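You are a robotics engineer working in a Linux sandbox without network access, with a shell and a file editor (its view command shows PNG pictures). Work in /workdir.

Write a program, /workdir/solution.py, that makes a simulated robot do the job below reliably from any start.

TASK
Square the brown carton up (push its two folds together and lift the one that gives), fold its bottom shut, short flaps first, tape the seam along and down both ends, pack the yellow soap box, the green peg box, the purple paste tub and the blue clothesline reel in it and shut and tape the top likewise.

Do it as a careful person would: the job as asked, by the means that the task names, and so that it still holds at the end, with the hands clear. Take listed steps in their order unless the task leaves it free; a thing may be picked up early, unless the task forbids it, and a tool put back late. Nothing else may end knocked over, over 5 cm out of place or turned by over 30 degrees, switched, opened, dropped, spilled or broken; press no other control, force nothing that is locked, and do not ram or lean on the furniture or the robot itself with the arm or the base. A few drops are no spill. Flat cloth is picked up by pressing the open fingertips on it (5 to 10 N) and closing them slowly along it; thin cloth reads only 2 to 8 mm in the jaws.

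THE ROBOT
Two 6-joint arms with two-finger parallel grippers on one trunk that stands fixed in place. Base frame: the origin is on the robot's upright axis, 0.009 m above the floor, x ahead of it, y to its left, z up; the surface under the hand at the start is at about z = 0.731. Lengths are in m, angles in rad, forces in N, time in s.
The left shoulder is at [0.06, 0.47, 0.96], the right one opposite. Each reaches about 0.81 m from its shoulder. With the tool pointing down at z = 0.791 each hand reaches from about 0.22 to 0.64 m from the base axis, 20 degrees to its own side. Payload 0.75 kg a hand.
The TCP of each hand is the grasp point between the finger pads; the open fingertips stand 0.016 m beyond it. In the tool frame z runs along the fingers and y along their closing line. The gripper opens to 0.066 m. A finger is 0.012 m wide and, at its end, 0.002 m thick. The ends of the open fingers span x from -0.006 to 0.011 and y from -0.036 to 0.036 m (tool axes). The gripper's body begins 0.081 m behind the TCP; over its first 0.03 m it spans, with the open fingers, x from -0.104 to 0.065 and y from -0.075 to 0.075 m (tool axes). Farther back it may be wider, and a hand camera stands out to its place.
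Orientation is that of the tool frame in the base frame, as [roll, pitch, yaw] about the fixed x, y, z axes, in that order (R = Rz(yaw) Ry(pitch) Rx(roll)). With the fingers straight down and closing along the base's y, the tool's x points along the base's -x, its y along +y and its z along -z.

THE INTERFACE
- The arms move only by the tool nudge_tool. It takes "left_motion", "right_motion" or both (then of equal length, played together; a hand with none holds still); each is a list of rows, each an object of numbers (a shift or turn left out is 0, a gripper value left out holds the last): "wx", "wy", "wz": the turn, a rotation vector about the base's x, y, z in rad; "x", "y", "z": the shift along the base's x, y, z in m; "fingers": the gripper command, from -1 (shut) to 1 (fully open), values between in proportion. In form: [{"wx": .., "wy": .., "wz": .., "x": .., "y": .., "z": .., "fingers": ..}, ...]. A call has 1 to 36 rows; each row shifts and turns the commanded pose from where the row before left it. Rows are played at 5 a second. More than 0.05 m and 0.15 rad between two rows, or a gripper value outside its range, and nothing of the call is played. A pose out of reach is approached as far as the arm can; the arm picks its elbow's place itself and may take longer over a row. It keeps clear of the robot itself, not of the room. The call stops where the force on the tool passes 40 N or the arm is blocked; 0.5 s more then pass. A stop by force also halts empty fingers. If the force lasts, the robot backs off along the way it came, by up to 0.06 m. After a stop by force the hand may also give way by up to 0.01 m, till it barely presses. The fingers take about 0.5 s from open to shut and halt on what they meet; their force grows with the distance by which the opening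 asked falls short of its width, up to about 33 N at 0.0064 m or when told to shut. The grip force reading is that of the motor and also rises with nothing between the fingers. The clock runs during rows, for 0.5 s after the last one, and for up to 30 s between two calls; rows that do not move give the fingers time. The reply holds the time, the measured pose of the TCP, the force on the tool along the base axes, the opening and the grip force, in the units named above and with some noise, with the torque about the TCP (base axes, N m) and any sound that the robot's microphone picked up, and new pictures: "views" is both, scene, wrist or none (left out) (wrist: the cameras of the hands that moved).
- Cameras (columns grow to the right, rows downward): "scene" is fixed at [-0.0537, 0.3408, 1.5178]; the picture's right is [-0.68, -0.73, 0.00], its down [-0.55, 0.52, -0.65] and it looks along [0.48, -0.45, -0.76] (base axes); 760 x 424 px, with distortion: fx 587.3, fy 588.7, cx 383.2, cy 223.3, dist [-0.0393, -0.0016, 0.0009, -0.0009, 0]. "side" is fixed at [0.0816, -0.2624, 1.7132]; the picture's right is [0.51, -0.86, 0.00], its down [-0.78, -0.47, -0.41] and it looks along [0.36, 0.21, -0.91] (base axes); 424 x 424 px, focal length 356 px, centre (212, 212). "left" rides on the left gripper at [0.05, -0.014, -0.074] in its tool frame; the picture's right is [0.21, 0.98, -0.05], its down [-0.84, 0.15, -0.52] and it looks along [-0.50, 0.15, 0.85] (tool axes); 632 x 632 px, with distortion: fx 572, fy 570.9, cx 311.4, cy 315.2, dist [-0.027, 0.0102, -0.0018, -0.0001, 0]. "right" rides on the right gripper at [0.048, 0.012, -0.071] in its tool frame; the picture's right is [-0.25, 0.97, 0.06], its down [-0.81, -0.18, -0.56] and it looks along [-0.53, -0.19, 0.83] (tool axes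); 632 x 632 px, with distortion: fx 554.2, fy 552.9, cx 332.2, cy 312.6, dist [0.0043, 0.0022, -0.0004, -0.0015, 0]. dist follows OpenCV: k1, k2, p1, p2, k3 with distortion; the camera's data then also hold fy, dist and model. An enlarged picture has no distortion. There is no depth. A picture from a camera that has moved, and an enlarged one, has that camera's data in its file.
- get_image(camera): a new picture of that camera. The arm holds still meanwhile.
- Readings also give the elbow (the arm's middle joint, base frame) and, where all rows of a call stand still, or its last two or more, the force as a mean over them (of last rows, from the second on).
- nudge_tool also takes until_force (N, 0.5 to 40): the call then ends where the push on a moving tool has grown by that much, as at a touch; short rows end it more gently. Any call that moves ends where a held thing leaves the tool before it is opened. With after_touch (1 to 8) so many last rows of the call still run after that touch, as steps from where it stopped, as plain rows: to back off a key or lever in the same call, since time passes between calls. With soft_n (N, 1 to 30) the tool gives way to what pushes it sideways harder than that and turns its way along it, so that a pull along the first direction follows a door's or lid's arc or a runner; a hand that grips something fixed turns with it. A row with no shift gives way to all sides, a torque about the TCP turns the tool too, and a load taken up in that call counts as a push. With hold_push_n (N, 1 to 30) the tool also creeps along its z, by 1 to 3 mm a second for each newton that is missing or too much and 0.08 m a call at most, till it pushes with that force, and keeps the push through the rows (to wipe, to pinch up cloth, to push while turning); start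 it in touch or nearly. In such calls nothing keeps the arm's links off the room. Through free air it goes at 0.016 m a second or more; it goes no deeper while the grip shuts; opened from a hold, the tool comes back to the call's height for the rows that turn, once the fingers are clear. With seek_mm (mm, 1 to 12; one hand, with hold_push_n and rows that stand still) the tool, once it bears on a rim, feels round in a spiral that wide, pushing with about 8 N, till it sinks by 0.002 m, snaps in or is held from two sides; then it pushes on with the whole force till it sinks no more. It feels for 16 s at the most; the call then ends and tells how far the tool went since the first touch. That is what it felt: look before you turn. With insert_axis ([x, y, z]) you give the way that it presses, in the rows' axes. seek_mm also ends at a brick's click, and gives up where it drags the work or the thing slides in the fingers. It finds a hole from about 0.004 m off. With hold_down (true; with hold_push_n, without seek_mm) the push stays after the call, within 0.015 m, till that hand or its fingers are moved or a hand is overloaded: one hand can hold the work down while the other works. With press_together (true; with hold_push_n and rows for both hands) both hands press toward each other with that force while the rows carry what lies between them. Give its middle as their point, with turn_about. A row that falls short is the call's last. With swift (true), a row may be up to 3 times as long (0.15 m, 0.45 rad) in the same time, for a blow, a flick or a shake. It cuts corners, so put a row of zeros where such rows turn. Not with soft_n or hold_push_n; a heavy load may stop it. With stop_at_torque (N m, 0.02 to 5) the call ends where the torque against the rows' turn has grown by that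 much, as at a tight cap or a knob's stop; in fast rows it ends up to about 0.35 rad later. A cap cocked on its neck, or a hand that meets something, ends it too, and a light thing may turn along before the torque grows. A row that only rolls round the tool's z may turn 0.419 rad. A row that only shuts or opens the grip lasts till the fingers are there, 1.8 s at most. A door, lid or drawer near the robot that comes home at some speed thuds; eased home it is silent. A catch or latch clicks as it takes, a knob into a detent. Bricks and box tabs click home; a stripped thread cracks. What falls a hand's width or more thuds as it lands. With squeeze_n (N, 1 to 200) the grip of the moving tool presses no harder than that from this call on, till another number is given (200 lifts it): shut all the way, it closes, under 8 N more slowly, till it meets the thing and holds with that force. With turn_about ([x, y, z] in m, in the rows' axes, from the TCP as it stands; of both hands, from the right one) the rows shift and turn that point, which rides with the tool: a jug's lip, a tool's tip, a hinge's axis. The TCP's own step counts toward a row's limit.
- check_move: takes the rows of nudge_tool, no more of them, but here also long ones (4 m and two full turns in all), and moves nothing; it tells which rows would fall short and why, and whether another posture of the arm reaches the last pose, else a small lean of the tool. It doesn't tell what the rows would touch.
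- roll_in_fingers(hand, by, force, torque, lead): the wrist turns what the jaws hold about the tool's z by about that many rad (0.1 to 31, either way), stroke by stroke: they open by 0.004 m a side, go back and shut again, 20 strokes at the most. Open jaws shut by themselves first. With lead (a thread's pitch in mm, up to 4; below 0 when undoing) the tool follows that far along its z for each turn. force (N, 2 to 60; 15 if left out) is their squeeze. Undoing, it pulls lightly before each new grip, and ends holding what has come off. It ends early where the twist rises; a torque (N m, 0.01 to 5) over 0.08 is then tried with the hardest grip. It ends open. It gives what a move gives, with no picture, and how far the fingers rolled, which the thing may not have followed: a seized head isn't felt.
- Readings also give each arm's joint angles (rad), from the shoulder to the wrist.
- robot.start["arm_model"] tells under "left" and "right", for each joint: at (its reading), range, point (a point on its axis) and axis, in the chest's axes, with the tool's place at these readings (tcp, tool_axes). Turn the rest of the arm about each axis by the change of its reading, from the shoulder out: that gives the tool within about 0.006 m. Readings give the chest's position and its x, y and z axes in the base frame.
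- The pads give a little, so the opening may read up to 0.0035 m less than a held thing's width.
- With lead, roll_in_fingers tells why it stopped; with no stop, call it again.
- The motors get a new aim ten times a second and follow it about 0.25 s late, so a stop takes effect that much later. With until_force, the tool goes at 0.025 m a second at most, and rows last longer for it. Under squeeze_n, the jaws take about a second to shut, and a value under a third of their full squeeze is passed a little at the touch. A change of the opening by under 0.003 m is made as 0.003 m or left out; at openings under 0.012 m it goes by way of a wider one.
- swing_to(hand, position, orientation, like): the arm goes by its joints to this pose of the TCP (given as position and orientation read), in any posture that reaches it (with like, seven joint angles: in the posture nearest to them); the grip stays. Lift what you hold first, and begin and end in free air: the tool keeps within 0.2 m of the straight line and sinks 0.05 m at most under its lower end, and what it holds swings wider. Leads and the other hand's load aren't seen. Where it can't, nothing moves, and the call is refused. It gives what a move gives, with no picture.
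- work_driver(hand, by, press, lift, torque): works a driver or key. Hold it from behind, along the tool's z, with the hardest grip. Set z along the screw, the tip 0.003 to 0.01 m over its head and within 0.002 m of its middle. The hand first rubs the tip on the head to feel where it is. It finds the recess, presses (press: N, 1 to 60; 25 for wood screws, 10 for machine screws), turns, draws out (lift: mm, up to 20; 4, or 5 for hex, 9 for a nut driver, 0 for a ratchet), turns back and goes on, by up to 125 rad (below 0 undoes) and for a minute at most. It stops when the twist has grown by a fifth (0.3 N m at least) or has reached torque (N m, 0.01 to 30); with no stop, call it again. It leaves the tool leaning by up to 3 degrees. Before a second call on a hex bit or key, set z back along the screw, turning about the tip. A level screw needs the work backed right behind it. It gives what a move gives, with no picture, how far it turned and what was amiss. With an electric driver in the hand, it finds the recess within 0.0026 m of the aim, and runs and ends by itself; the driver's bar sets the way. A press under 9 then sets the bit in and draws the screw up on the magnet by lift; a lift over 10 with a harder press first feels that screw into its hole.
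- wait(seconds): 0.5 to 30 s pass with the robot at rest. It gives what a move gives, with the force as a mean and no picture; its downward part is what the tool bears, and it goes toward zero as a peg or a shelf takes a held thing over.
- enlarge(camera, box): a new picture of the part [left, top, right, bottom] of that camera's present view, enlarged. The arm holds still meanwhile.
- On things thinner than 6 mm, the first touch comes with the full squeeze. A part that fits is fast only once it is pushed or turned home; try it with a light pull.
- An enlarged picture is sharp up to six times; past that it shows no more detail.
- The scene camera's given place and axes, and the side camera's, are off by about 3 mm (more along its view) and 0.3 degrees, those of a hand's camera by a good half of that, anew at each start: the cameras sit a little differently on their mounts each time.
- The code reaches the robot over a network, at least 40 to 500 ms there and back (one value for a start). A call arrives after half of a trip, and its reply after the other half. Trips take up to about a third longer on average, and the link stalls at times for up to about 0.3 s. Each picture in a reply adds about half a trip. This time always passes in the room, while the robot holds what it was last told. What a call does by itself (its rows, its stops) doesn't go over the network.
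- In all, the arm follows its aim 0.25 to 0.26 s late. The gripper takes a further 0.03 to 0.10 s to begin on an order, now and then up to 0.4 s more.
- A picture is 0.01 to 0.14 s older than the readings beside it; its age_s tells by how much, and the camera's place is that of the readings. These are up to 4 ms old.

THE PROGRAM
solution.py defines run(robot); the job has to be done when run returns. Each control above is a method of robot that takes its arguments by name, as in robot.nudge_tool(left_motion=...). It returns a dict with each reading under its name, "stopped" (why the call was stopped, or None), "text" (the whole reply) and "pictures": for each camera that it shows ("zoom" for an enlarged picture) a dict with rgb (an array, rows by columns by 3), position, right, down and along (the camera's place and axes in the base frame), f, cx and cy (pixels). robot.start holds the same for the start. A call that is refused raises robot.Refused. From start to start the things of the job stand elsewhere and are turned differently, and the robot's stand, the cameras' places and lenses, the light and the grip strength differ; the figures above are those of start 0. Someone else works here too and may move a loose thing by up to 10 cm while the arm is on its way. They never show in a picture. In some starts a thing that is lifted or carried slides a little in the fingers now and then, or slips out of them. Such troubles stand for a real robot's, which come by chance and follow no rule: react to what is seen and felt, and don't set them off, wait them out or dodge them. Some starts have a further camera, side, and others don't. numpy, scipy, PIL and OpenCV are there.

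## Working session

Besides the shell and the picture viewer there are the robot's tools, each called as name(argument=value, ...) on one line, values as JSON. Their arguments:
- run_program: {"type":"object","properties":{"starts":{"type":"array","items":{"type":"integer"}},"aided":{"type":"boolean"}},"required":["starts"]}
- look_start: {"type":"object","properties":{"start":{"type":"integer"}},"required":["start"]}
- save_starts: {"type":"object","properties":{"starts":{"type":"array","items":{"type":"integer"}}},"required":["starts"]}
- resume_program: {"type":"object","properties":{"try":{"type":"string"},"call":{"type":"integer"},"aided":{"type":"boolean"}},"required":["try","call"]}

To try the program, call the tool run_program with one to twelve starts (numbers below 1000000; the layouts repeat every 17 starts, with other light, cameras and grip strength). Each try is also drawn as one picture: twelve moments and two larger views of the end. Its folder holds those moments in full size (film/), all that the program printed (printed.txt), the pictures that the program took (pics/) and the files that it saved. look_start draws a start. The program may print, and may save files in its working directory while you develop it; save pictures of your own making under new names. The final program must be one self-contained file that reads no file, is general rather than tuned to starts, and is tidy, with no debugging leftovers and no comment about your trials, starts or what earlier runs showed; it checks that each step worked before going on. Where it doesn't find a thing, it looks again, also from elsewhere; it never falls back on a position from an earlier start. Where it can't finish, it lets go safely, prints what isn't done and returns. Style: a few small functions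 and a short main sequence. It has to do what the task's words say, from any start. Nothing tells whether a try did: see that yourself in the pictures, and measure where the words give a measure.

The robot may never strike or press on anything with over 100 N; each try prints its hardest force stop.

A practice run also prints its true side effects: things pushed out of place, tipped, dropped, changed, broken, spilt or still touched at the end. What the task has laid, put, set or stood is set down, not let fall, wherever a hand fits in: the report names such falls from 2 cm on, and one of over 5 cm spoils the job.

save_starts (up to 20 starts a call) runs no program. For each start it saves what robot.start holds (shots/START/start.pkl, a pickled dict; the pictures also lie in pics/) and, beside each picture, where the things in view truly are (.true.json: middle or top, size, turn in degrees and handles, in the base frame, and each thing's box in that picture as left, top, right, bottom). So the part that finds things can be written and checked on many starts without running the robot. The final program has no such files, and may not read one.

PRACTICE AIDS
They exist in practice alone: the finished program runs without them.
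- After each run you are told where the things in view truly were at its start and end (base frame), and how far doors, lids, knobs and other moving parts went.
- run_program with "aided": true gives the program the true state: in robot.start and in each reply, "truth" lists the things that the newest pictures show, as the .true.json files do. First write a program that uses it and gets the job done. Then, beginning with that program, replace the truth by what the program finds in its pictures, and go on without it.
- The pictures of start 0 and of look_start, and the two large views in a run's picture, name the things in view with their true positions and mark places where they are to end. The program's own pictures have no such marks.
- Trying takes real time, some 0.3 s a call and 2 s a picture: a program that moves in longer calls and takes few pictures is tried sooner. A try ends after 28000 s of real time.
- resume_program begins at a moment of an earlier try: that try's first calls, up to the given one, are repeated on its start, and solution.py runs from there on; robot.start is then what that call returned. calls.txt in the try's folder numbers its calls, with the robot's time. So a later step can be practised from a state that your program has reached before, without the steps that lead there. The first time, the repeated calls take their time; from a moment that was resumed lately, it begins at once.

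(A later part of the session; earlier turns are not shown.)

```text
truly, parts that move: brown carton left wall turns from 90 (shut) to 0 (open) degrees: 2 at the start, 2 to 134.9 on the way, 88.7 at the end; brown carton left bottom flap turns from 90 (shut) to 0 (open) degrees: 0 at the start, 0 to 98.5 on the way, 89.7 at the end; brown carton front bottom flap turns from 90 (shut) to 0 (open) degrees: 0 at the start, 0 to 90.3 on the way, 90 at the end; brown carton back wall turns from 90 (shut) to 0 (open) degrees: 178 at the start, 45.1 to 178 on the way, 91.3 at the end; brown carton left top flap turns from 90 (shut) to 0 (open) degrees: 0 at the start, -0.1 to 90 on the way, 90 at the end; brown carton front top flap turns from 90 (shut) to 0 (open) degrees: 0 at the start, -0.4 to 90.3 on the way, 90.3 at the end; brown carton back bottom flap turns from 90 (shut) to 0 (open) degrees: 0 at the start, -10.8 to 90.3 on the way, 90 at the end; brown carton back top flap turns from 90 (shut) to 0 (open) degrees: 0 at the start, 0 to 90.3 on the way, 90.2 at the end
!! 458 the fingers do not get round the soap box ['pack:183', 'put_in:165', 'hand_over:141', 'pick:73']
!! 1020 the tape has a gap ['tape_top:579', 'tape:477']

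start 68: the program ran to its end; ended at 1870 s after 1013 calls; force stops 0; side effects: none; picture: runs/126_start68/film.png
truly, at the start (base frame, m): yellow soap box middle [0.591, 0.132, 0.758], turned -82.0 degrees; brown carton inside top [0.255, -0.135, 0.819], turned -88.0 degrees; green peg box middle [0.493, 0.149, 0.76], turned -43.0 degrees; purple paste tub middle [0.4, 0.078, 0.762], turned 71.0 degrees; blue clothesline reel middle [0.38, 0.152, 0.761], turned 101.0 degrees; brown carton left top flap middle [0.388, -0.097, 0.739], turned to 0.0 degrees (shut 90.0, open 0.0); brown carton front top flap middle [0.393, -0.132, 0.732], turned to 0.0 degrees (shut 90.0, open 0.0); brown carton left wall middle [0.299, -0.099, 0.739], turned to 2.0 degrees (shut 90.0, open 0.0); goods board middle [0.486, 0.122, 0.736], turned 100.0 degrees; brown carton back top flap middle [0.398, -0.301, 0.742], turned to 0.0 degrees (shut 90.0, open 0.0); brown carton back wall middle [0.304, -0.304, 0.742], turned to 178.0 degrees (shut 90.0, open 0.0); brown carton left bottom flap middle [0.209, -0.102, 0.739], turned to 0.0 degrees (shut 90.0, open 0.0); brown carton front bottom flap middle [0.206, -0.137, 0.732], turned to 0.0 degrees (shut 90.0, open 0.0); brown carton right top flap middle [0.395, -0.337, 0.735], turned to -0.0 degrees (shut 90.0, open 0.0); brown carton right wall middle [0.305, -0.339, 0.735], turned to 2.0 degrees (shut 90.0, open 0.0); brown carton back bottom flap middle [0.21, -0.307, 0.742], turned to 0.0 degrees (shut 90.0, open 0.0)
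truly, at the end (base frame, m): brown carton middle [0.491, -0.18, 0.783], turned -71.0 degrees; red tape gun middle [0.369, -0.572, 0.76], turned 56.0 degrees; brown carton right top flap middle [0.434, -0.286, 0.825], turned to 95.7 degrees (shut 90.0, open 0.0); brown carton left wall middle [0.37, -0.096, 0.783], turned to 87.9 degrees (shut 90.0, open 0.0); brown carton right wall middle [0.449, -0.326, 0.783], turned to 87.9 degrees (shut 90.0, open 0.0); brown carton left top flap middle [0.386, -0.136, 0.83], turned to 90.0 degrees (shut 90.0, open 0.0); brown carton back top flap middle [0.37, -0.228, 0.833], turned to 90.3 degrees (shut 90.0, open 0.0); goods board middle [0.486, 0.122, 0.736], turned 100.0 degrees; brown carton back wall middle [0.329, -0.242, 0.783], turned to 92.1 degrees (shut 90.0, open 0.0); brown carton right bottom flap middle [0.434, -0.286, 0.736], turned to 89.7 degrees (shut 90.0, open 0.0); brown carton front top flap middle [0.45, -0.194, 0.833], turned to 90.3 degrees (shut 90.0, open 0.0); carton leaflet middle [0.676, -0.295, 0.863], turned -95.0 degrees
truly, parts that move: brown carton left top flap turns from 90 (shut) to 0 (open) degrees: 0 at the start, 0 to 98.2 on the way, 90 at the end; brown carton front top flap turns from 90 (shut) to 0 (open) degrees: 0 at the start, -0.2 to 90.3 on the way, 90.3 at the end; brown carton left wall turns from 90 (shut) to 0 (open) degrees: 2 at the start, 2 to 133.1 on the way, 87.9 at the end; brown carton back top flap turns from 90 (shut) to 0 (open) degrees: 0 at the start, 0 to 90.4 on the way, 90.3 at the end; brown carton back wall turns from 90 (shut) to 0 (open) degrees: 178 at the start, 46.9 to 178 on the way, 92.1 at the end; brown carton left bottom flap turns from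 90 (shut) to 0 (open) degrees: 0 at the start, 0 to 101.9 on the way, 89.7 at the end; brown carton front bottom flap turns from 90 (shut) to 0 (open) degrees: 0 at the start, 0 to 90.3 on the way, 90 at the end; brown carton right top flap turns from 90 (shut) to 0 (open) degrees: -0 at the start, -0 to 156.7 on the way, 95.7 at the end
!! 868 the tape does not stick ['tape_top:579', 'tape:471', 'tape_seam:414']

start 72: the program ran to its end; ended at 2271 s after 1391 calls; force stops 0; side effects: none; picture: runs/126_start72/film.png
truly, at the start (base frame, m): brown carton middle [0.425, -0.099, 0.738], turned -49.0 degrees; yellow soap box middle [0.351, 0.234, 0.766], turned 105.0 degrees; brown carton inside top [0.391, -0.128, 0.825], turned -49.0 degrees; green peg box middle [0.462, 0.274, 0.768], turned -63.0 degrees; purple paste tub middle [0.319, 0.146, 0.768], turned 121.0 degrees; blue clothesline reel middle [0.262, 0.195, 0.767], turned 159.0 degrees; brown carton left bottom flap middle [0.334, -0.131, 0.745], turned to 0.0 degrees (shut 90.0, open 0.0); brown carton front bottom flap middle [0.354, -0.16, 0.738], turned to 0.0 degrees (shut 90.0, open 0.0); brown carton left wall middle [0.402, -0.072, 0.745], turned to 2.0 degrees (shut 90.0, open 0.0); goods board middle [0.37, 0.233, 0.742], turned 131.0 degrees; brown carton left top flap middle [0.47, -0.014, 0.745], turned to 0.0 degrees (shut 90.0, open 0.0); brown carton back bottom flap middle [0.464, -0.289, 0.748], turned to 0.0 degrees (shut 90.0, open 0.0); brown carton front top flap middle [0.496, -0.038, 0.738], turned to 0.0 degrees (shut 90.0, open 0.0); brown carton back wall middle [0.536, -0.228, 0.748], turned to 178.0 degrees (shut 90.0, open 0.0); brown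 carton right bottom flap middle [0.49, -0.313, 0.741], turned to -0.0 degrees (shut 90.0, open 0.0); brown carton right wall middle [0.559, -0.254, 0.741], turned to 2.0 degrees (shut 90.0, open 0.0)
truly, at the end (base frame, m): brown carton middle [0.477, -0.169, 0.789], turned -69.0 degrees; brown carton right top flap middle [0.425, -0.277, 0.834], turned to 91.9 degrees (shut 90.0, open 0.0); brown carton right wall middle [0.442, -0.316, 0.789], turned to 88.1 degrees (shut 90.0, open 0.0); brown carton left wall middle [0.353, -0.089, 0.789], turned to 88.1 degrees (shut 90.0, open 0.0); brown carton left top flap middle [0.37, -0.129, 0.836], turned to 90.0 degrees (shut 90.0, open 0.0); goods board middle [0.37, 0.233, 0.742], turned 131.0 degrees; brown carton back top flap middle [0.358, -0.221, 0.839], turned to 90.2 degrees (shut 90.0, open 0.0); brown carton back wall middle [0.317, -0.237, 0.789], turned to 91.9 degrees (shut 90.0, open 0.0); brown carton right bottom flap middle [0.425, -0.277, 0.742], turned to 89.7 degrees (shut 90.0, open 0.0); brown carton front top flap middle [0.437, -0.184, 0.839], turned to 90.2 degrees (shut 90.0, open 0.0)
truly, parts that move: brown carton left bottom flap turns from 90 (shut) to 0 (open) degrees: 0 at the start, 0 to 102.5 on the way, 89.7 at the end; brown carton front bottom flap turns from 90 (shut) to 0 (open) degrees: 0 at the start, 0 to 90.3 on the way, 90 at the end; brown carton left wall turns from 90 (shut) to 0 (open) degrees: 2 at the start, 2 to 134.4 on the way, 88.1 at the end; brown carton left top flap turns from 90 (shut) to 0 (open) degrees: 0 at the start, 0 to 102.5 on the way, 90 at the end; brown carton back bottom flap turns from 90 (shut) to 0 (open) degrees: 0 at the start, -8.4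 to 90.3 on the way, 90 at the end; brown carton front top flap turns from 90 (shut) to 0 (open) degrees: 0 at the start, 0 to 90.3 on the way, 90.2 at the end; brown carton back wall turns from 90 (shut) to 0 (open) degrees: 178 at the start, 45.6 to 178 on the way, 91.9 at the end; brown carton right bottom flap turns from 90 (shut) to 0 (open) degrees: -0 at the start, -0 to 154.5 on the way, 89.7 at the end
!! 453 a thing has slipped out of the fingers ['pack:183', 'put_in:166', 'pick:78', 'move:346', 'play:54', 'play:319']
!! 648 a thing has slipped out of the fingers ['pack:183', 'put_in:165', 'hand_over:141', 'pick:78', 'move:346', 'play:54', 'play:319']
!! 998 the tape has a gap ['tape_top:579', 'tape:477']
!! 1208 the tape has a gap ['tape_top:579', 'tape:477']

start 74: the program ran to its end; ended at 1750 s after 947 calls; force stops 1, the hardest at 40 N; side effects: none; picture: runs/126_start74/film.png
truly, at the start (base frame, m): brown carton middle [0.413, 0.004, 0.74], turned -94.0 degrees; yellow soap box middle [0.679, 0.199, 0.767], turned 80.0 degrees; brown carton inside top [0.368, 0.007, 0.827], turned -94.0 degrees; green peg box middle [0.605, 0.246, 0.769], turned -109.0 degrees; purple paste tub middle [0.51, 0.189, 0.768], turned 122.0 degrees; blue clothesline reel middle [0.516, 0.293, 0.769], turned -163.0 degrees; brown carton back bottom flap middle [0.307, -0.159, 0.75], turned to 0.1 degrees (shut 90.0, open 0.0); brown carton front bottom flap middle [0.319, 0.01, 0.74], turned to -0.1 degrees (shut 90.0, open 0.0); brown carton left bottom flap middle [0.326, 0.045, 0.747], turned to 0.1 degrees (shut 90.0, open 0.0); brown carton back wall middle [0.401, -0.166, 0.75], turned to 178.0 degrees (shut 90.0, open 0.0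); brown carton left wall middle [0.415, 0.039, 0.747], turned to 2.0 degrees (shut 90.0, open 0.0); brown carton back top flap middle [0.494, -0.172, 0.75], turned to 0.1 degrees (shut 90.0, open 0.0); brown carton front top flap middle [0.506, -0.003, 0.74], turned to -0.1 degrees (shut 90.0, open 0.0); brown carton left top flap middle [0.505, 0.032, 0.747], turned to 0.1 degrees (shut 90.0, open 0.0); goods board middle [0.602, 0.23, 0.744], turned 73.0 degrees
truly, at the end (base frame, m): brown carton middle [0.476, -0.193, 0.791], turned -74.0 degrees; red tape gun middle [0.377, -0.517, 0.767], turned -34.0 degrees; brown carton left wall middle [0.36, -0.101, 0.791], turned to 88.6 degrees (shut 90.0, open 0.0); brown carton right top flap middle [0.414, -0.294, 0.836], turned to 92.4 degrees (shut 90.0, open 0.0); brown carton right wall middle [0.427, -0.336, 0.791], turned to 88.6 degrees (shut 90.0, open 0.0); brown carton left top flap middle [0.372, -0.143, 0.838], turned to 90.0 degrees (shut 90.0, open 0.0); brown carton back top flap middle [0.352, -0.232, 0.841], turned to 90.2 degrees (shut 90.0, open 0.0); brown carton back wall middle [0.31, -0.244, 0.791], turned to 91.4 degrees (shut 90.0, open 0.0); brown carton left bottom flap middle [0.372, -0.143, 0.744], turned to 89.7 degrees (shut 90.0, open 0.0); brown carton right bottom flap middle [0.414, -0.294, 0.744], turned to 89.7 degrees (shut 90.0, open 0.0); brown carton front top flap middle [0.435, -0.205, 0.841], turned to 90.2 degrees (shut 90.0, open 0.0); brown carton front bottom flap middle [0.435, -0.205, 0.74], turned to 90.0 degrees (shut 90.0, open 0.0); goods board middle [0.602, 0.23, 0.744], turned 73.0 degrees
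truly, parts that move: brown carton back bottom flap turns from 90 (shut) to 0 (open) degrees: 0.1 at the start, -12.1 to 90.3 on the way, 90 at the end; brown carton front bottom flap turns from 90 (shut) to 0 (open) degrees: -0.1 at the start, -0.1 to 90.3 on the way, 90 at the end; brown carton left bottom flap turns from 90 (shut) to 0 (open) degrees: 0.1 at the start, 0.1 to 101.7 on the way, 89.7 at the end; brown carton back wall turns from 90 (shut) to 0 (open) degrees: 178 at the start, 45 to 178 on the way, 91.4 at the end; brown carton left wall turns from 90 (shut) to 0 (open) degrees: 2 at the start, 2 to 135 on the way, 88.6 at the end; brown carton back top flap turns from 90 (shut) to 0 (open) degrees: 0.1 at the start, -0.8 to 90.3 on the way, 90.2 at the end; brown carton front top flap turns from 90 (shut) to 0 (open) degrees: -0.1 at the start, -1.4 to 90.3 on the way, 90.2 at the end; brown carton left top flap turns from 90 (shut) to 0 (open) degrees: 0.1 at the start, 0.1 to 101.5 on the way, 90 at the end
!! 527 the fingers do not get round the peg box ['pack:183', 'put_in:166', 'pick:73']

start 77: the program ran to its end; ended at 1612 s after 935 calls; force stops 0; side effects: none; picture: runs/126_start77/film.png
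truly, at the start (base frame, m): brown carton middle [0.383, -0.17, 0.741], turned -106.0 degrees; yellow soap box middle [0.514, 0.089, 0.767], turned 104.0 degrees; brown carton inside top [0.34, -0.158, 0.828], turned -106.0 degrees; green peg box middle [0.41, 0.095, 0.769], turned 127.0 degrees; purple paste tub middle [0.335, 0.171, 0.769], turned 105.0 degrees; blue clothesline reel middle [0.337, 0.067, 0.77], turned 125.0 degrees; goods board middle [0.414, 0.088, 0.745], turned 82.0 degrees; brown carton left bottom flap middle [0.306, -0.112, 0.748], turned to 0.0 degrees (shut 90.0, open 0.0); brown carton back wall middle [0.337, -0.334, 0.751], turned to 178.0 degrees (shut 90.0, open 0.0); brown carton back bottom flap middle [0.246, -0.308, 0.751], turned to 0.0 degrees (shut 90.0, open 0.0); brown carton left wall middle [0.392, -0.137, 0.748], turned to 2.0 degrees (shut 90.0, open 0.0); brown carton front bottom flap middle [0.293, -0.145, 0.741], turned to 0.0 degrees (shut 90.0, open 0.0); brown carton back top flap middle [0.427, -0.359, 0.751], turned to 0.0 degrees (shut 90.0, open 0.0); brown carton front top flap middle [0.473, -0.196, 0.741], turned to 0.0 degrees (shut 90.0, open 0.0); brown carton left top flap middle [0.479, -0.161, 0.748], turned to 0.0 degrees (shut 90.0, open 0.0); carton leaflet middle [0.665, -0.288, 0.872], turned -97.0 degrees
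truly, at the end (base frame, m): brown carton middle [0.475, -0.18, 0.792], turned -72.0 degrees; red tape gun middle [0.308, -0.542, 0.768], turned -67.0 degrees; brown carton right top flap middle [0.416, -0.285, 0.834], turned to 95.3 degrees (shut 90.0, open 0.0); brown carton right wall middle [0.43, -0.325, 0.792], turned to 88.1 degrees (shut 90.0, open 0.0); brown carton left wall middle [0.356, -0.093, 0.792], turned to 88.1 degrees (shut 90.0, open 0.0); brown carton left top flap middle [0.37, -0.134, 0.838], turned to 90.0 degrees (shut 90.0, open 0.0); goods board middle [0.414, 0.088, 0.745], turned 82.0 degrees; brown carton back top flap middle [0.352, -0.225, 0.842], turned to 90.2 degrees (shut 90.0, open 0.0); brown carton back wall middle [0.311, -0.238, 0.791], turned to 91.9 degrees (shut 90.0, open 0.0); brown carton right bottom flap middle [0.416, -0.285, 0.745], turned to 89.7 degrees (shut 90.0, open 0.0); brown carton front top flap middle [0.434, -0.193, 0.842], turned to 90.3 degrees (shut 90.0, open 0.0); brown carton front bottom flap middle [0.434, -0.193, 0.741], turned to 90.0 degrees (shut 90.0, open 0.0); carton leaflet middle [0.665, -0.288, 0.872], turned -97.0 degrees
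truly, parts that move: brown carton left bottom flap turns from 90 (shut) to 0 (open) degrees: 0 at the start, 0 to 102.5 on the way, 89.7 at the end; brown carton back wall turns from 90 (shut) to 0 (open) degrees: 178 at the start, 45.9 to 178 on the way, 91.9 at the end; brown carton back bottom flap turns from 90 (shut) to 0 (open) degrees: 0 at the start, -11.8 to 90.3 on the way, 90 at the end; brown carton left wall turns from 90 (shut) to 0 (open) degrees: 2 at the start, 2 to 134.1 on the way, 88.1 at the end; brown carton front bottom flap turns from 90 (shut) to 0 (open) degrees: 0 at the start, 0 to 90.3 on the way, 90 at the end; brown carton back top flap turns from 90 (shut) to 0 (open) degrees: 0 at the start, -0.9 to 90.3 on the way, 90.2 at the end; brown carton front top flap turns from 90 (shut) to 0 (open) degrees: 0 at the start, -1.5 to 90.3 on the way, 90.3 at the end; brown carton left top flap turns from 90 (shut) to 0 (open) degrees: 0 at the start, -0.2 to 97 on the way, 90 at the end

start 78: the program ran to its end; ended at 1977 s after 981 calls; force stops 0; side effects: none; picture: runs/126_start78/film.png
truly, at the start (base frame, m): brown carton middle [0.373, -0.131, 0.745], turned -88.0 degrees; yellow soap box middle [0.299, 0.107, 0.773], turned 97.0 degrees; brown carton inside top [0.329, -0.133, 0.832], turned -88.0 degrees; green peg box middle [0.377, 0.131, 0.775], turned 104.0 degrees; purple paste tub middle [0.476, 0.108, 0.773], turned -38.0 degrees; blue clothesline reel middle [0.441, 0.171, 0.773], turned 173.0 degrees; goods board middle [0.392, 0.115, 0.749], turned -82.0 degrees; brown carton left wall middle [0.372, -0.096, 0.752], turned to 2.0 degrees (shut 90.0, open 0.0); brown carton back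 wall middle [0.381, -0.301, 0.755], turned to 178.0 degrees (shut 90.0, open 0.0); brown carton front top flap middle [0.467, -0.127, 0.745], turned to 0.0 degrees (shut 90.0, open 0.0); brown carton left top flap middle [0.462, -0.092, 0.752], turned to 0.0 degrees (shut 90.0, open 0.0); brown carton back top flap middle [0.474, -0.297, 0.755], turned to 0.0 degrees (shut 90.0, open 0.0); brown carton front bottom flap middle [0.28, -0.135, 0.745], turned to 0.0 degrees (shut 90.0, open 0.0); brown carton right wall middle [0.382, -0.336, 0.748], turned to 2.0 degrees (shut 90.0, open 0.0); brown carton left bottom flap middle [0.282, -0.1, 0.752], turned to 0.0 degrees (shut 90.0, open 0.0); brown carton back bottom flap middle [0.287, -0.305, 0.755], turned to 0.0 degrees (shut 90.0, open 0.0)
truly, at the end (base frame, m): brown carton middle [0.478, -0.21, 0.796], turned -71.0 degrees; red tape gun middle [0.441, -0.602, 0.772], turned 24.0 degrees; brown carton right wall middle [0.436, -0.356, 0.796], turned to 88.5 degrees (shut 90.0, open 0.0); goods board middle [0.392, 0.115, 0.749], turned -82.0 degrees; brown carton left wall middle [0.357, -0.125, 0.796], turned to 88.5 degrees (shut 90.0, open 0.0); brown carton right top flap middle [0.421, -0.315, 0.842], turned to 90.6 degrees (shut 90.0, open 0.0); brown carton left top flap middle [0.372, -0.166, 0.843], turned to 90.0 degrees (shut 90.0, open 0.0); brown carton right bottom flap middle [0.421, -0.315, 0.749], turned to 89.7 degrees (shut 90.0, open 0.0); brown carton back wall middle [0.315, -0.271, 0.796], turned to 91.5 degrees (shut 90.0, open 0.0); brown carton back top flap middle [0.356, -0.257, 0.846], turned to 90.2 degrees (shut 90.0, open 0.0); brown carton back bottom flap middle [0.356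, -0.257, 0.745], turned to 90.0 degrees (shut 90.0, open 0.0); brown carton front top flap middle [0.437, -0.224, 0.846], turned to 90.2 degrees (shut 90.0, open 0.0)
truly, parts that move: brown carton left wall turns from 90 (shut) to 0 (open) degrees: 2 at the start, 2 to 132.8 on the way, 88.5 at the end; brown carton back wall turns from 90 (shut) to 0 (open) degrees: 178 at the start, 47.2 to 178 on the way, 91.5 at the end; brown carton front top flap turns from 90 (shut) to 0 (open) degrees: 0 at the start, -0.7 to 90.3 on the way, 90.2 at the end; brown carton left top flap turns from 90 (shut) to 0 (open) degrees: 0 at the start, 0 to 102.4 on the way, 90 at the end; brown carton back top flap turns from 90 (shut) to 0 (open) degrees: 0 at the start, -0.3 to 90.3 on the way, 90.2 at the end; brown carton front bottom flap turns from 90 (shut) to 0 (open) degrees: 0 at the start, 0 to 90.3 on the way, 90 at the end; brown carton right wall turns from 90 (shut) to 0 (open) degrees: 2 at the start, 2 to 132.8 on the way, 88.5 at the end; brown carton left bottom flap turns from 90 (shut) to 0 (open) degrees: 0 at the start, 0 to 100.4 on the way, 89.7 at the end

start 79: the program ran to its end; ended at 1930 s after 1047 calls; force stops 0; side effects: none; picture: runs/126_start79/film.png
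truly, at the start (base frame, m): yellow soap box middle [0.559, -0.01, 0.767], turned -66.0 degrees; brown carton inside top [0.369, -0.235, 0.826], turned -103.0 degrees; green peg box middle [0.476, -0.008, 0.769], turned 117.0 degrees; purple paste tub middle [0.393, -0.045, 0.769], turned 87.0 degrees; blue clothesline reel middle [0.398, 0.056, 0.767], turned 97.0 degrees; brown carton back wall middle [0.375, -0.411, 0.749], turned to 178.0 degrees (shut 90.0, open 0.0); brown carton left wall middle [0.42, -0.21, 0.746], turned to 2.0 degrees (shut 90.0, open 0.0); brown carton front top flap middle [0.504, -0.265, 0.739], turned to 0.0 degrees (shut 90.0, open 0.0); goods board middle [0.476, -0.012, 0.744], turned 80.0 degrees; brown carton back top flap middle [0.467, -0.431, 0.749], turned to 0.0 degrees (shut 90.0, open 0.0); brown carton left top flap middle [0.508, -0.23, 0.746], turned to 0.0 degrees (shut 90.0, open 0.0); brown carton front bottom flap middle [0.321, -0.224, 0.739], turned to 0.0 degrees (shut 90.0, open 0.0); brown carton back bottom flap middle [0.284, -0.39, 0.749], turned to 0.0 degrees (shut 90.0, open 0.0); brown carton left bottom flap middle [0.333, -0.191, 0.746], turned to 0.0 degrees (shut 90.0, open 0.0); carton leaflet middle [0.749, -0.251, 0.87], turned -101.0 degrees; red tape gun middle [0.443, -0.666, 0.766], turned -35.0 degrees
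truly, at the end (base frame, m): brown carton middle [0.46, -0.244, 0.79], turned -75.0 degrees; brown carton right top flap middle [0.396, -0.345, 0.834], turned to 93.1 degrees (shut 90.0, open 0.0); brown carton right wall middle [0.408, -0.387, 0.79], turned to 87.7 degrees (shut 90.0, open 0.0); brown carton back top flap middle [0.336, -0.283, 0.84], turned to 90.2 degrees (shut 90.0, open 0.0); red tape gun middle [0.441, -0.68, 0.766], turned -51.0 degrees; brown carton back wall middle [0.294, -0.294, 0.789], turned to 92.3 degrees (shut 90.0, open 0.0); brown carton right bottom flap middle [0.396, -0.345, 0.743], turned to 89.7 degrees (shut 90.0, open 0.0); brown carton front top flap middle [0.419, -0.255, 0.84], turned to 90.3 degrees (shut 90.0, open 0.0); brown carton left wall middle [0.346, -0.151, 0.79], turned to 87.7 degrees (shut 90.0, open 0.0); goods board middle [0.476, -0.012, 0.744], turned 80.0 degrees; brown carton left top flap middle [0.359, -0.192, 0.836], turned to 90.0 degrees (shut 90.0, open 0.0); brown carton front bottom flap middle [0.419, -0.255, 0.739], turned to 90.0 degrees (shut 90.0, open 0.0)
truly, parts that move: brown carton back wall turns from 90 (shut) to 0 (open) degrees: 178 at the start, 46.8 to 178 on the way, 92.3 at the end; brown carton left wall turns from 90 (shut) to 0 (open) degrees: 2 at the start, 2 to 133.2 on the way, 87.7 at the end; brown carton front top flap turns from 90 (shut) to 0 (open) degrees: 0 at the start, -0.8 to 90.3 on the way, 90.3 at the end; brown carton back top flap turns from 90 (shut) to 0 (open) degrees: 0 at the start, -0.9 to 90.3 on the way, 90.2 at the end; brown carton left top flap turns from 90 (shut) to 0 (open) degrees: 0 at the start, -2.4 to 102.1 on the way, 90 at the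 end; brown carton front bottom flap turns from 90 (shut) to 0 (open) degrees: 0 at the start, 0 to 90 on the way, 90 at the end; brown carton back bottom flap turns from 90 (shut) to 0 (open) degrees: 0 at the start, -11.4 to 90.3 on the way, 90 at the end; brown carton left bottom flap turns from 90 (shut) to 0 (open) degrees: 0 at the start, 0 to 99.7 on the way, 89.7 at the end
!! 624 the left hand cannot reach its work ['pack:183', 'put_in:165', 'hand_over:141', 'pick:69', 'approach:443', 'go:50', 'go:417']
!! 658 the fingers do not get round the peg box ['pack:183', 'put_in:165', 'hand_over:141', 'pick:73']

start 80: the program ran to its end; ended at 1574 s after 951 calls; force stops 0; side effects: none; picture: runs/126_start80/film.png
truly, at the start (base frame, m): brown carton middle [0.312, -0.283, 0.737], turned -88.0 degrees; yellow soap box middle [0.288, 0.004, 0.764], turned 83.0 degrees; brown carton inside top [0.267, -0.285, 0.824], turned -88.0 degrees; green peg box middle [0.378, 0.013, 0.765], turned -18.0 degrees; purple paste tub middle [0.483, 0.053, 0.765], turned 143.0 degrees; blue clothesline reel middle [0.474, -0.037, 0.766], turned 122.0 degrees; goods board middle [0.382, 0.019, 0.742], turned -91.0 degrees; brown carton left wall middle [0.31, -0.248, 0.744], turned to 2.0 degrees (shut 90.0, open 0.0); brown carton front top flap middle [0.405, -0.279, 0.737], turned to 0.0 degrees (shut 90.0, open 0.0); brown carton left top flap middle [0.4, -0.244, 0.744], turned to 0.0 degrees (shut 90.0, open 0.0); brown carton back wall middle [0.318, -0.453, 0.747], turned to 178.0 degrees (shut 90.0, open 0.0); brown carton back top flap middle [0.412, -0.449, 0.747], turned to 0.0 degrees (shut 90.0, open 0.0); brown carton left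 bottom flap middle [0.22, -0.252, 0.744], turned to 0.0 degrees (shut 90.0, open 0.0); brown carton front bottom flap middle [0.218, -0.287, 0.737], turned to 0.0 degrees (shut 90.0, open 0.0); brown carton right wall middle [0.32, -0.488, 0.74], turned to 2.0 degrees (shut 90.0, open 0.0); carton leaflet middle [0.598, -0.42, 0.868], turned -89.0 degrees
truly, at the end (base frame, m): brown carton middle [0.426, -0.211, 0.788], turned -78.0 degrees; brown carton right top flap middle [0.357, -0.308, 0.831], turned to 95.0 degrees (shut 90.0, open 0.0); brown carton back top flap middle [0.3, -0.242, 0.839], turned to 90.2 degrees (shut 90.0, open 0.0); brown carton right wall middle [0.367, -0.35, 0.788], turned to 88.5 degrees (shut 90.0, open 0.0); brown carton left wall middle [0.317, -0.112, 0.788], turned to 88.5 degrees (shut 90.0, open 0.0); brown carton back wall middle [0.257, -0.251, 0.788], turned to 91.5 degrees (shut 90.0, open 0.0); goods board middle [0.382, 0.019, 0.742], turned -91.0 degrees; brown carton left top flap middle [0.327, -0.154, 0.835], turned to 90.0 degrees (shut 90.0, open 0.0); brown carton front top flap middle [0.384, -0.22, 0.839], turned to 90.2 degrees (shut 90.0, open 0.0); red tape gun middle [0.27, -0.657, 0.765], turned 5.0 degrees; carton leaflet middle [0.598, -0.42, 0.868], turned -89.0 degrees
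truly, parts that move: brown carton left wall turns from 90 (shut) to 0 (open) degrees: 2 at the start, 2 to 133.1 on the way, 88.5 at the end; brown carton front top flap turns from 90 (shut) to 0 (open) degrees: 0 at the start, -1.2 to 90.3 on the way, 90.2 at the end; brown carton left top flap turns from 90 (shut) to 0 (open) degrees: 0 at the start, 0 to 100.1 on the way, 90 at the end; brown carton back wall turns from 90 (shut) to 0 (open) degrees: 178 at the start, 46.9 to 178 on the way, 91.5 at the end; brown carton back top flap turns from 90 (shut) to 0 (open) degrees: 0 at the start, -1 to 90.3 on the way, 90.2 at the end; brown carton left bottom flap turns from 90 (shut) to 0 (open) degrees: 0 at the start, 0 to 99.9 on the way, 89.7 at the end; brown carton front bottom flap turns from 90 (shut) to 0 (open) degrees: 0 at the start, -9.7 to 90.3 on the way, 90 at the end; brown carton right wall turns from 90 (shut) to 0 (open) degrees: 2 at the start, 2 to 133.1 on the way, 88.5 at the end
!! 477 the soap box is not between the fingers ['pack:183', 'put_in:165', 'hand_over:141', 'pick:76']

start 81: the program ran to its end; ended at 1395 s after 654 calls; force stops 0; side effects: parcel back bottom is still touched; parcel front bottom is still touched; picture: runs/126_start81/film.png
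truly, at the start (base frame, m): brown carton middle [0.332, -0.087, 0.745], turned -82.0 degrees; yellow soap box middle [0.321, 0.119, 0.772], turned -57.0 degrees; brown carton inside top [0.287, -0.093, 0.831], turned -82.0 degrees; green peg box middle [0.42, 0.136, 0.774], turned 101.0 degrees; purple paste tub middle [0.482, 0.2, 0.775], turned 125.0 degrees; blue clothesline reel middle [0.491, 0.125, 0.774], turned 16.0 degrees; brown carton back wall middle [0.356, -0.255, 0.754], turned to 178.0 degrees (shut 90.0, open 0.0); brown carton back top flap middle [0.449, -0.241, 0.754], turned to 0.0 degrees (shut 90.0, open 0.0); brown carton front top flap middle [0.424, -0.073, 0.745], turned to 0.0 degrees (shut 90.0, open 0.0); brown carton left wall middle [0.327, -0.052, 0.751], turned to 2.0 degrees (shut 90.0, open 0.0); brown carton left top flap middle [0.416, -0.039, 0.751], turned to 0.0 degrees (shut 90.0, open 0.0); brown carton back bottom flap middle [0.263, -0.268, 0.754], turned to 0.0 degrees (shut 90.0, open 0.0); brown carton front bottom flap middle [0.239, -0.1, 0.745], turned to 0.0 degrees (shut 90.0, open 0.0); brown carton left bottom flap middle [0.238, -0.065, 0.751], turned to 0.0 degrees (shut 90.0, open 0.0); carton leaflet middle [0.672, -0.161, 0.875], turned -84.0 degrees; goods board middle [0.413, 0.154, 0.749], turned -78.0 degrees
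truly, at the end (base frame, m): brown carton middle [0.244, -0.261, 0.879], turned -68.0 degrees; yellow soap box middle [0.319, 0.123, 0.772], turned -58.0 degrees; brown carton inside top [0.325, -0.228, 0.924], turned -68.0 degrees; green peg box middle [0.419, 0.136, 0.774], turned 101.0 degrees; purple paste tub middle [0.482, 0.2, 0.775], turned 125.0 degrees; blue clothesline reel middle [0.491, 0.125, 0.774], turned 16.0 degrees; brown carton left bottom flap middle [0.294, -0.159, 0.926], turned to 90.0 degrees (shut 90.0, open 0.0); brown carton left wall middle [0.279, -0.118, 0.879], turned to 87.7 degrees (shut 90.0, open 0.0); brown carton front bottom flap middle [0.284, -0.244, 0.93], turned to 90.3 degrees (shut 90.0, open 0.0); brown carton back bottom flap middle [0.367, -0.217, 0.93], turned to 90.3 degrees (shut 90.0, open 0.0); brown carton back wall middle [0.407, -0.201, 0.879], turned to 92.3 degrees (shut 90.0, open 0.0); brown carton right bottom flap middle [0.357, -0.303, 0.924], turned to 92.4 degrees (shut 90.0, open 0.0); brown carton left top flap middle [0.279, -0.118, 0.789], turned to 0.0 degrees (shut 90.0, open 0.0); red tape gun middle [0.52, -0.695, 0.77], turned 172.0 degrees; brown carton front top flap middle [0.245, -0.261, 0.785], turned to 0.7 degrees (shut 90.0, open 0.0); brown carton back top flap middle [0.407, -0.201, 0.785], turned to 0.3 degrees (shut 90.0, open 0.0)
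truly, parts that move: brown carton back wall turns from 90 (shut) to 0 (open) degrees: 178 at the start, 45.5 to 178 on the way, 92.3 at the end; brown carton back top flap turns from 90 (shut) to 0 (open) degrees: 0 at the start, 0 to 2.8 on the way, 0.3 at the end; brown carton front top flap turns from 90 (shut) to 0 (open) degrees: 0 at the start, -0.8 to 1.1 on the way, 0.7 at the end; brown carton left wall turns from 90 (shut) to 0 (open) degrees: 2 at the start, 2 to 134.5 on the way, 87.7 at the end; brown carton left top flap turns from 90 (shut) to 0 (open) degrees: 0 at the start, 0 to 0 on the way, 0 at the end; brown carton back bottom flap turns from 90 (shut) to 0 (open) degrees: 0 at the start, -10.4 to 90.3 on the way, 90.3 at the end; brown carton front bottom flap turns from 90 (shut) to 0 (open) degrees: 0 at the start, 0 to 90.3 on the way, 90.3 at the end; brown carton left bottom flap turns from 90 (shut) to 0 (open) degrees: 0 at the start, 0 to 99.7 on the way, 90 at the end
!! 404 the tape has a gap ['tape_bottom:575', 'tape:477']
!! 476 a thing has slipped out of the fingers ['tape_bottom:575', 'tape:469', 'go:50', 'go:424', 'travel:469', 'cover:464', 'play:54', 'play:319']
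!! 511 the gun cannot be gripped ['tape_bottom:575', 'tape:467', 'take_gun:312', 'right_gun:288', 'hoist_gun:250']
!! 537 the gun cannot be gripped ['tape_bottom:575', 'tape:467', 'take_gun:312', 'right_gun:288', 'hoist_gun:250']
!! 563 the gun cannot be gripped ['tape_bottom:575', 'tape:467', 'take_gun:312', 'right_gun:288', 'hoist_gun:250']
!! 593 the gun cannot be gripped ['tape_bottom:575', 'tape:467', 'take_gun:312', 'right_gun:288', 'hoist_gun:250']
!! 623 the gun cannot be gripped ['tape_bottom:575', 'tape:467', 'take_gun:312', 'right_gun:288', 'hoist_gun:250']
!! 653 the gun cannot be gripped ['tape_bottom:575', 'tape:467', 'take_gun:312', 'right_gun:288', 'hoist_gun:250']
FAILED 654 taping the bottom

start 84: the program ran to its end; ended at 2337 s after 1425 calls; force stops 0; side effects: none; picture: runs/126_start84/film.png
truly, at the start (base frame, m): brown carton middle [0.337, -0.134, 0.742], turned -80.0 degrees; yellow soap box middle [0.538, 0.144, 0.768], turned -101.0 degrees; brown carton inside top [0.293, -0.142, 0.829], turned -80.0 degrees; green peg box middle [0.442, 0.187, 0.77], turned -80.0 degrees; purple paste tub middle [0.354, 0.124, 0.77], turned -10.0 degrees; blue clothesline reel middle [0.369, 0.229, 0.771], turned -109.0 degrees; brown carton left wall middle [0.331, -0.099, 0.749], turned to 2.0 degrees (shut 90.0, open 0.0); brown carton left bottom flap middle [0.242, -0.116, 0.749], turned to 0.0 degrees (shut 90.0, open 0.0); brown carton front bottom flap middle [0.245, -0.151, 0.742], turned to 0.0 degrees (shut 90.0, open 0.0); brown carton left top flap middle [0.419, -0.083, 0.749], turned to 0.0 degrees (shut 90.0, open 0.0); goods board middle [0.436, 0.173, 0.746], turned 84.0 degrees; brown carton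 front top flap middle [0.429, -0.117, 0.742], turned to 0.0 degrees (shut 90.0, open 0.0); brown carton back wall middle [0.368, -0.301, 0.752], turned to 178.0 degrees (shut 90.0, open 0.0); brown carton back bottom flap middle [0.275, -0.318, 0.752], turned to 0.0 degrees (shut 90.0, open 0.0); brown carton back top flap middle [0.46, -0.284, 0.752], turned to 0.0 degrees (shut 90.0, open 0.0); carton leaflet middle [0.716, -0.184, 0.873], turned -99.0 degrees
truly, at the end (base frame, m): brown carton middle [0.473, -0.154, 0.793], turned -67.0 degrees; red tape gun middle [0.428, -0.491, 0.77], turned 14.0 degrees; brown carton right wall middle [0.441, -0.303, 0.793], turned to 87.7 degrees (shut 90.0, open 0.0); brown carton left wall middle [0.347, -0.078, 0.793], turned to 87.7 degrees (shut 90.0, open 0.0); brown carton left top flap middle [0.366, -0.118, 0.84], turned to 90.0 degrees (shut 90.0, open 0.0); brown carton right top flap middle [0.423, -0.264, 0.838], turned to 93.0 degrees (shut 90.0, open 0.0); goods board middle [0.436, 0.173, 0.746], turned 84.0 degrees; brown carton right bottom flap middle [0.423, -0.264, 0.746], turned to 89.7 degrees (shut 90.0, open 0.0); brown carton back wall middle [0.316, -0.227, 0.793], turned to 92.3 degrees (shut 90.0, open 0.0); brown carton back top flap middle [0.356, -0.211, 0.844], turned to 90.2 degrees (shut 90.0, open 0.0); brown carton back bottom flap middle [0.356, -0.211, 0.742], turned to 90.0 degrees (shut 90.0, open 0.0); brown carton front top flap middle [0.433, -0.171, 0.844], turned to 90.2 degrees (shut 90.0, open 0.0)
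truly, parts that move: brown carton left wall turns from 90 (shut) to 0 (open) degrees: 2 at the start, 2 to 132.9 on the way, 87.7 at the end; brown carton left bottom flap turns from 90 (shut) to 0 (open) degrees: 0 at the start, 0 to 98.9 on the way, 89.7 at the end; brown carton front bottom flap turns from 90 (shut) to 0 (open) degrees: 0 at the start, -0.1 to 90.3 on the way, 90 at the end; brown carton left top flap turns from 90 (shut) to 0 (open) degrees: 0 at the start, 0 to 94.9 on the way, 90 at the end; brown carton front top flap turns from 90 (shut) to 0 (open) degrees: 0 at the start, 0 to 90.3 on the way, 90.2 at the end; brown carton back wall turns from 90 (shut) to 0 (open) degrees: 178 at the start, 47.1 to 178 on the way, 92.3 at the end; brown carton back bottom flap turns from 90 (shut) to 0 (open) degrees: 0 at the start, -11.3 to 90.3 on the way, 90 at the end; brown carton back top flap turns from 90 (shut) to 0 (open) degrees: 0 at the start, -0.8 to 90.3 on the way, 90.2 at the end
!! 995 the tape has a gap ['tape_top:579', 'tape:477']
!! 1231 the tape has a gap ['tape_top:579', 'tape:477']
```

```bash
cd /workdir && ls runs | tail -15 && wc -l dev/core.py dev/vision.py dev/job1.py dev/job2.py dev/job3.py && cat dev/l
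```

```text
123_start60
124_start60
125_start60
126_start65
126_start66
126_start67
126_start68
126_start72
126_start74
126_start77
126_start78
126_start79
126_start80
126_start81
126_start84
   474 dev/core.py
   564 dev/vision.py
   164 dev/job1.py
   636 dev/job2.py
   241 dev/job3.py
  2079 total
#!/bin/bash
# l RUNGLOB [from] [to] : compact log
cat /workdir/runs/$1*/log.txt | sed 's/\[[0-9]*\] rip/r/g; s/^ *//; s/ look / /; s/-0\b/0/g; s/+0.0/./g' | awk -v a=${2:-0} -v b=${3:-9999} '{if($1~/^[0-9]+$/)n=$1+0; if(n>=a&&n<=b)print}' | cut -c1-170
```

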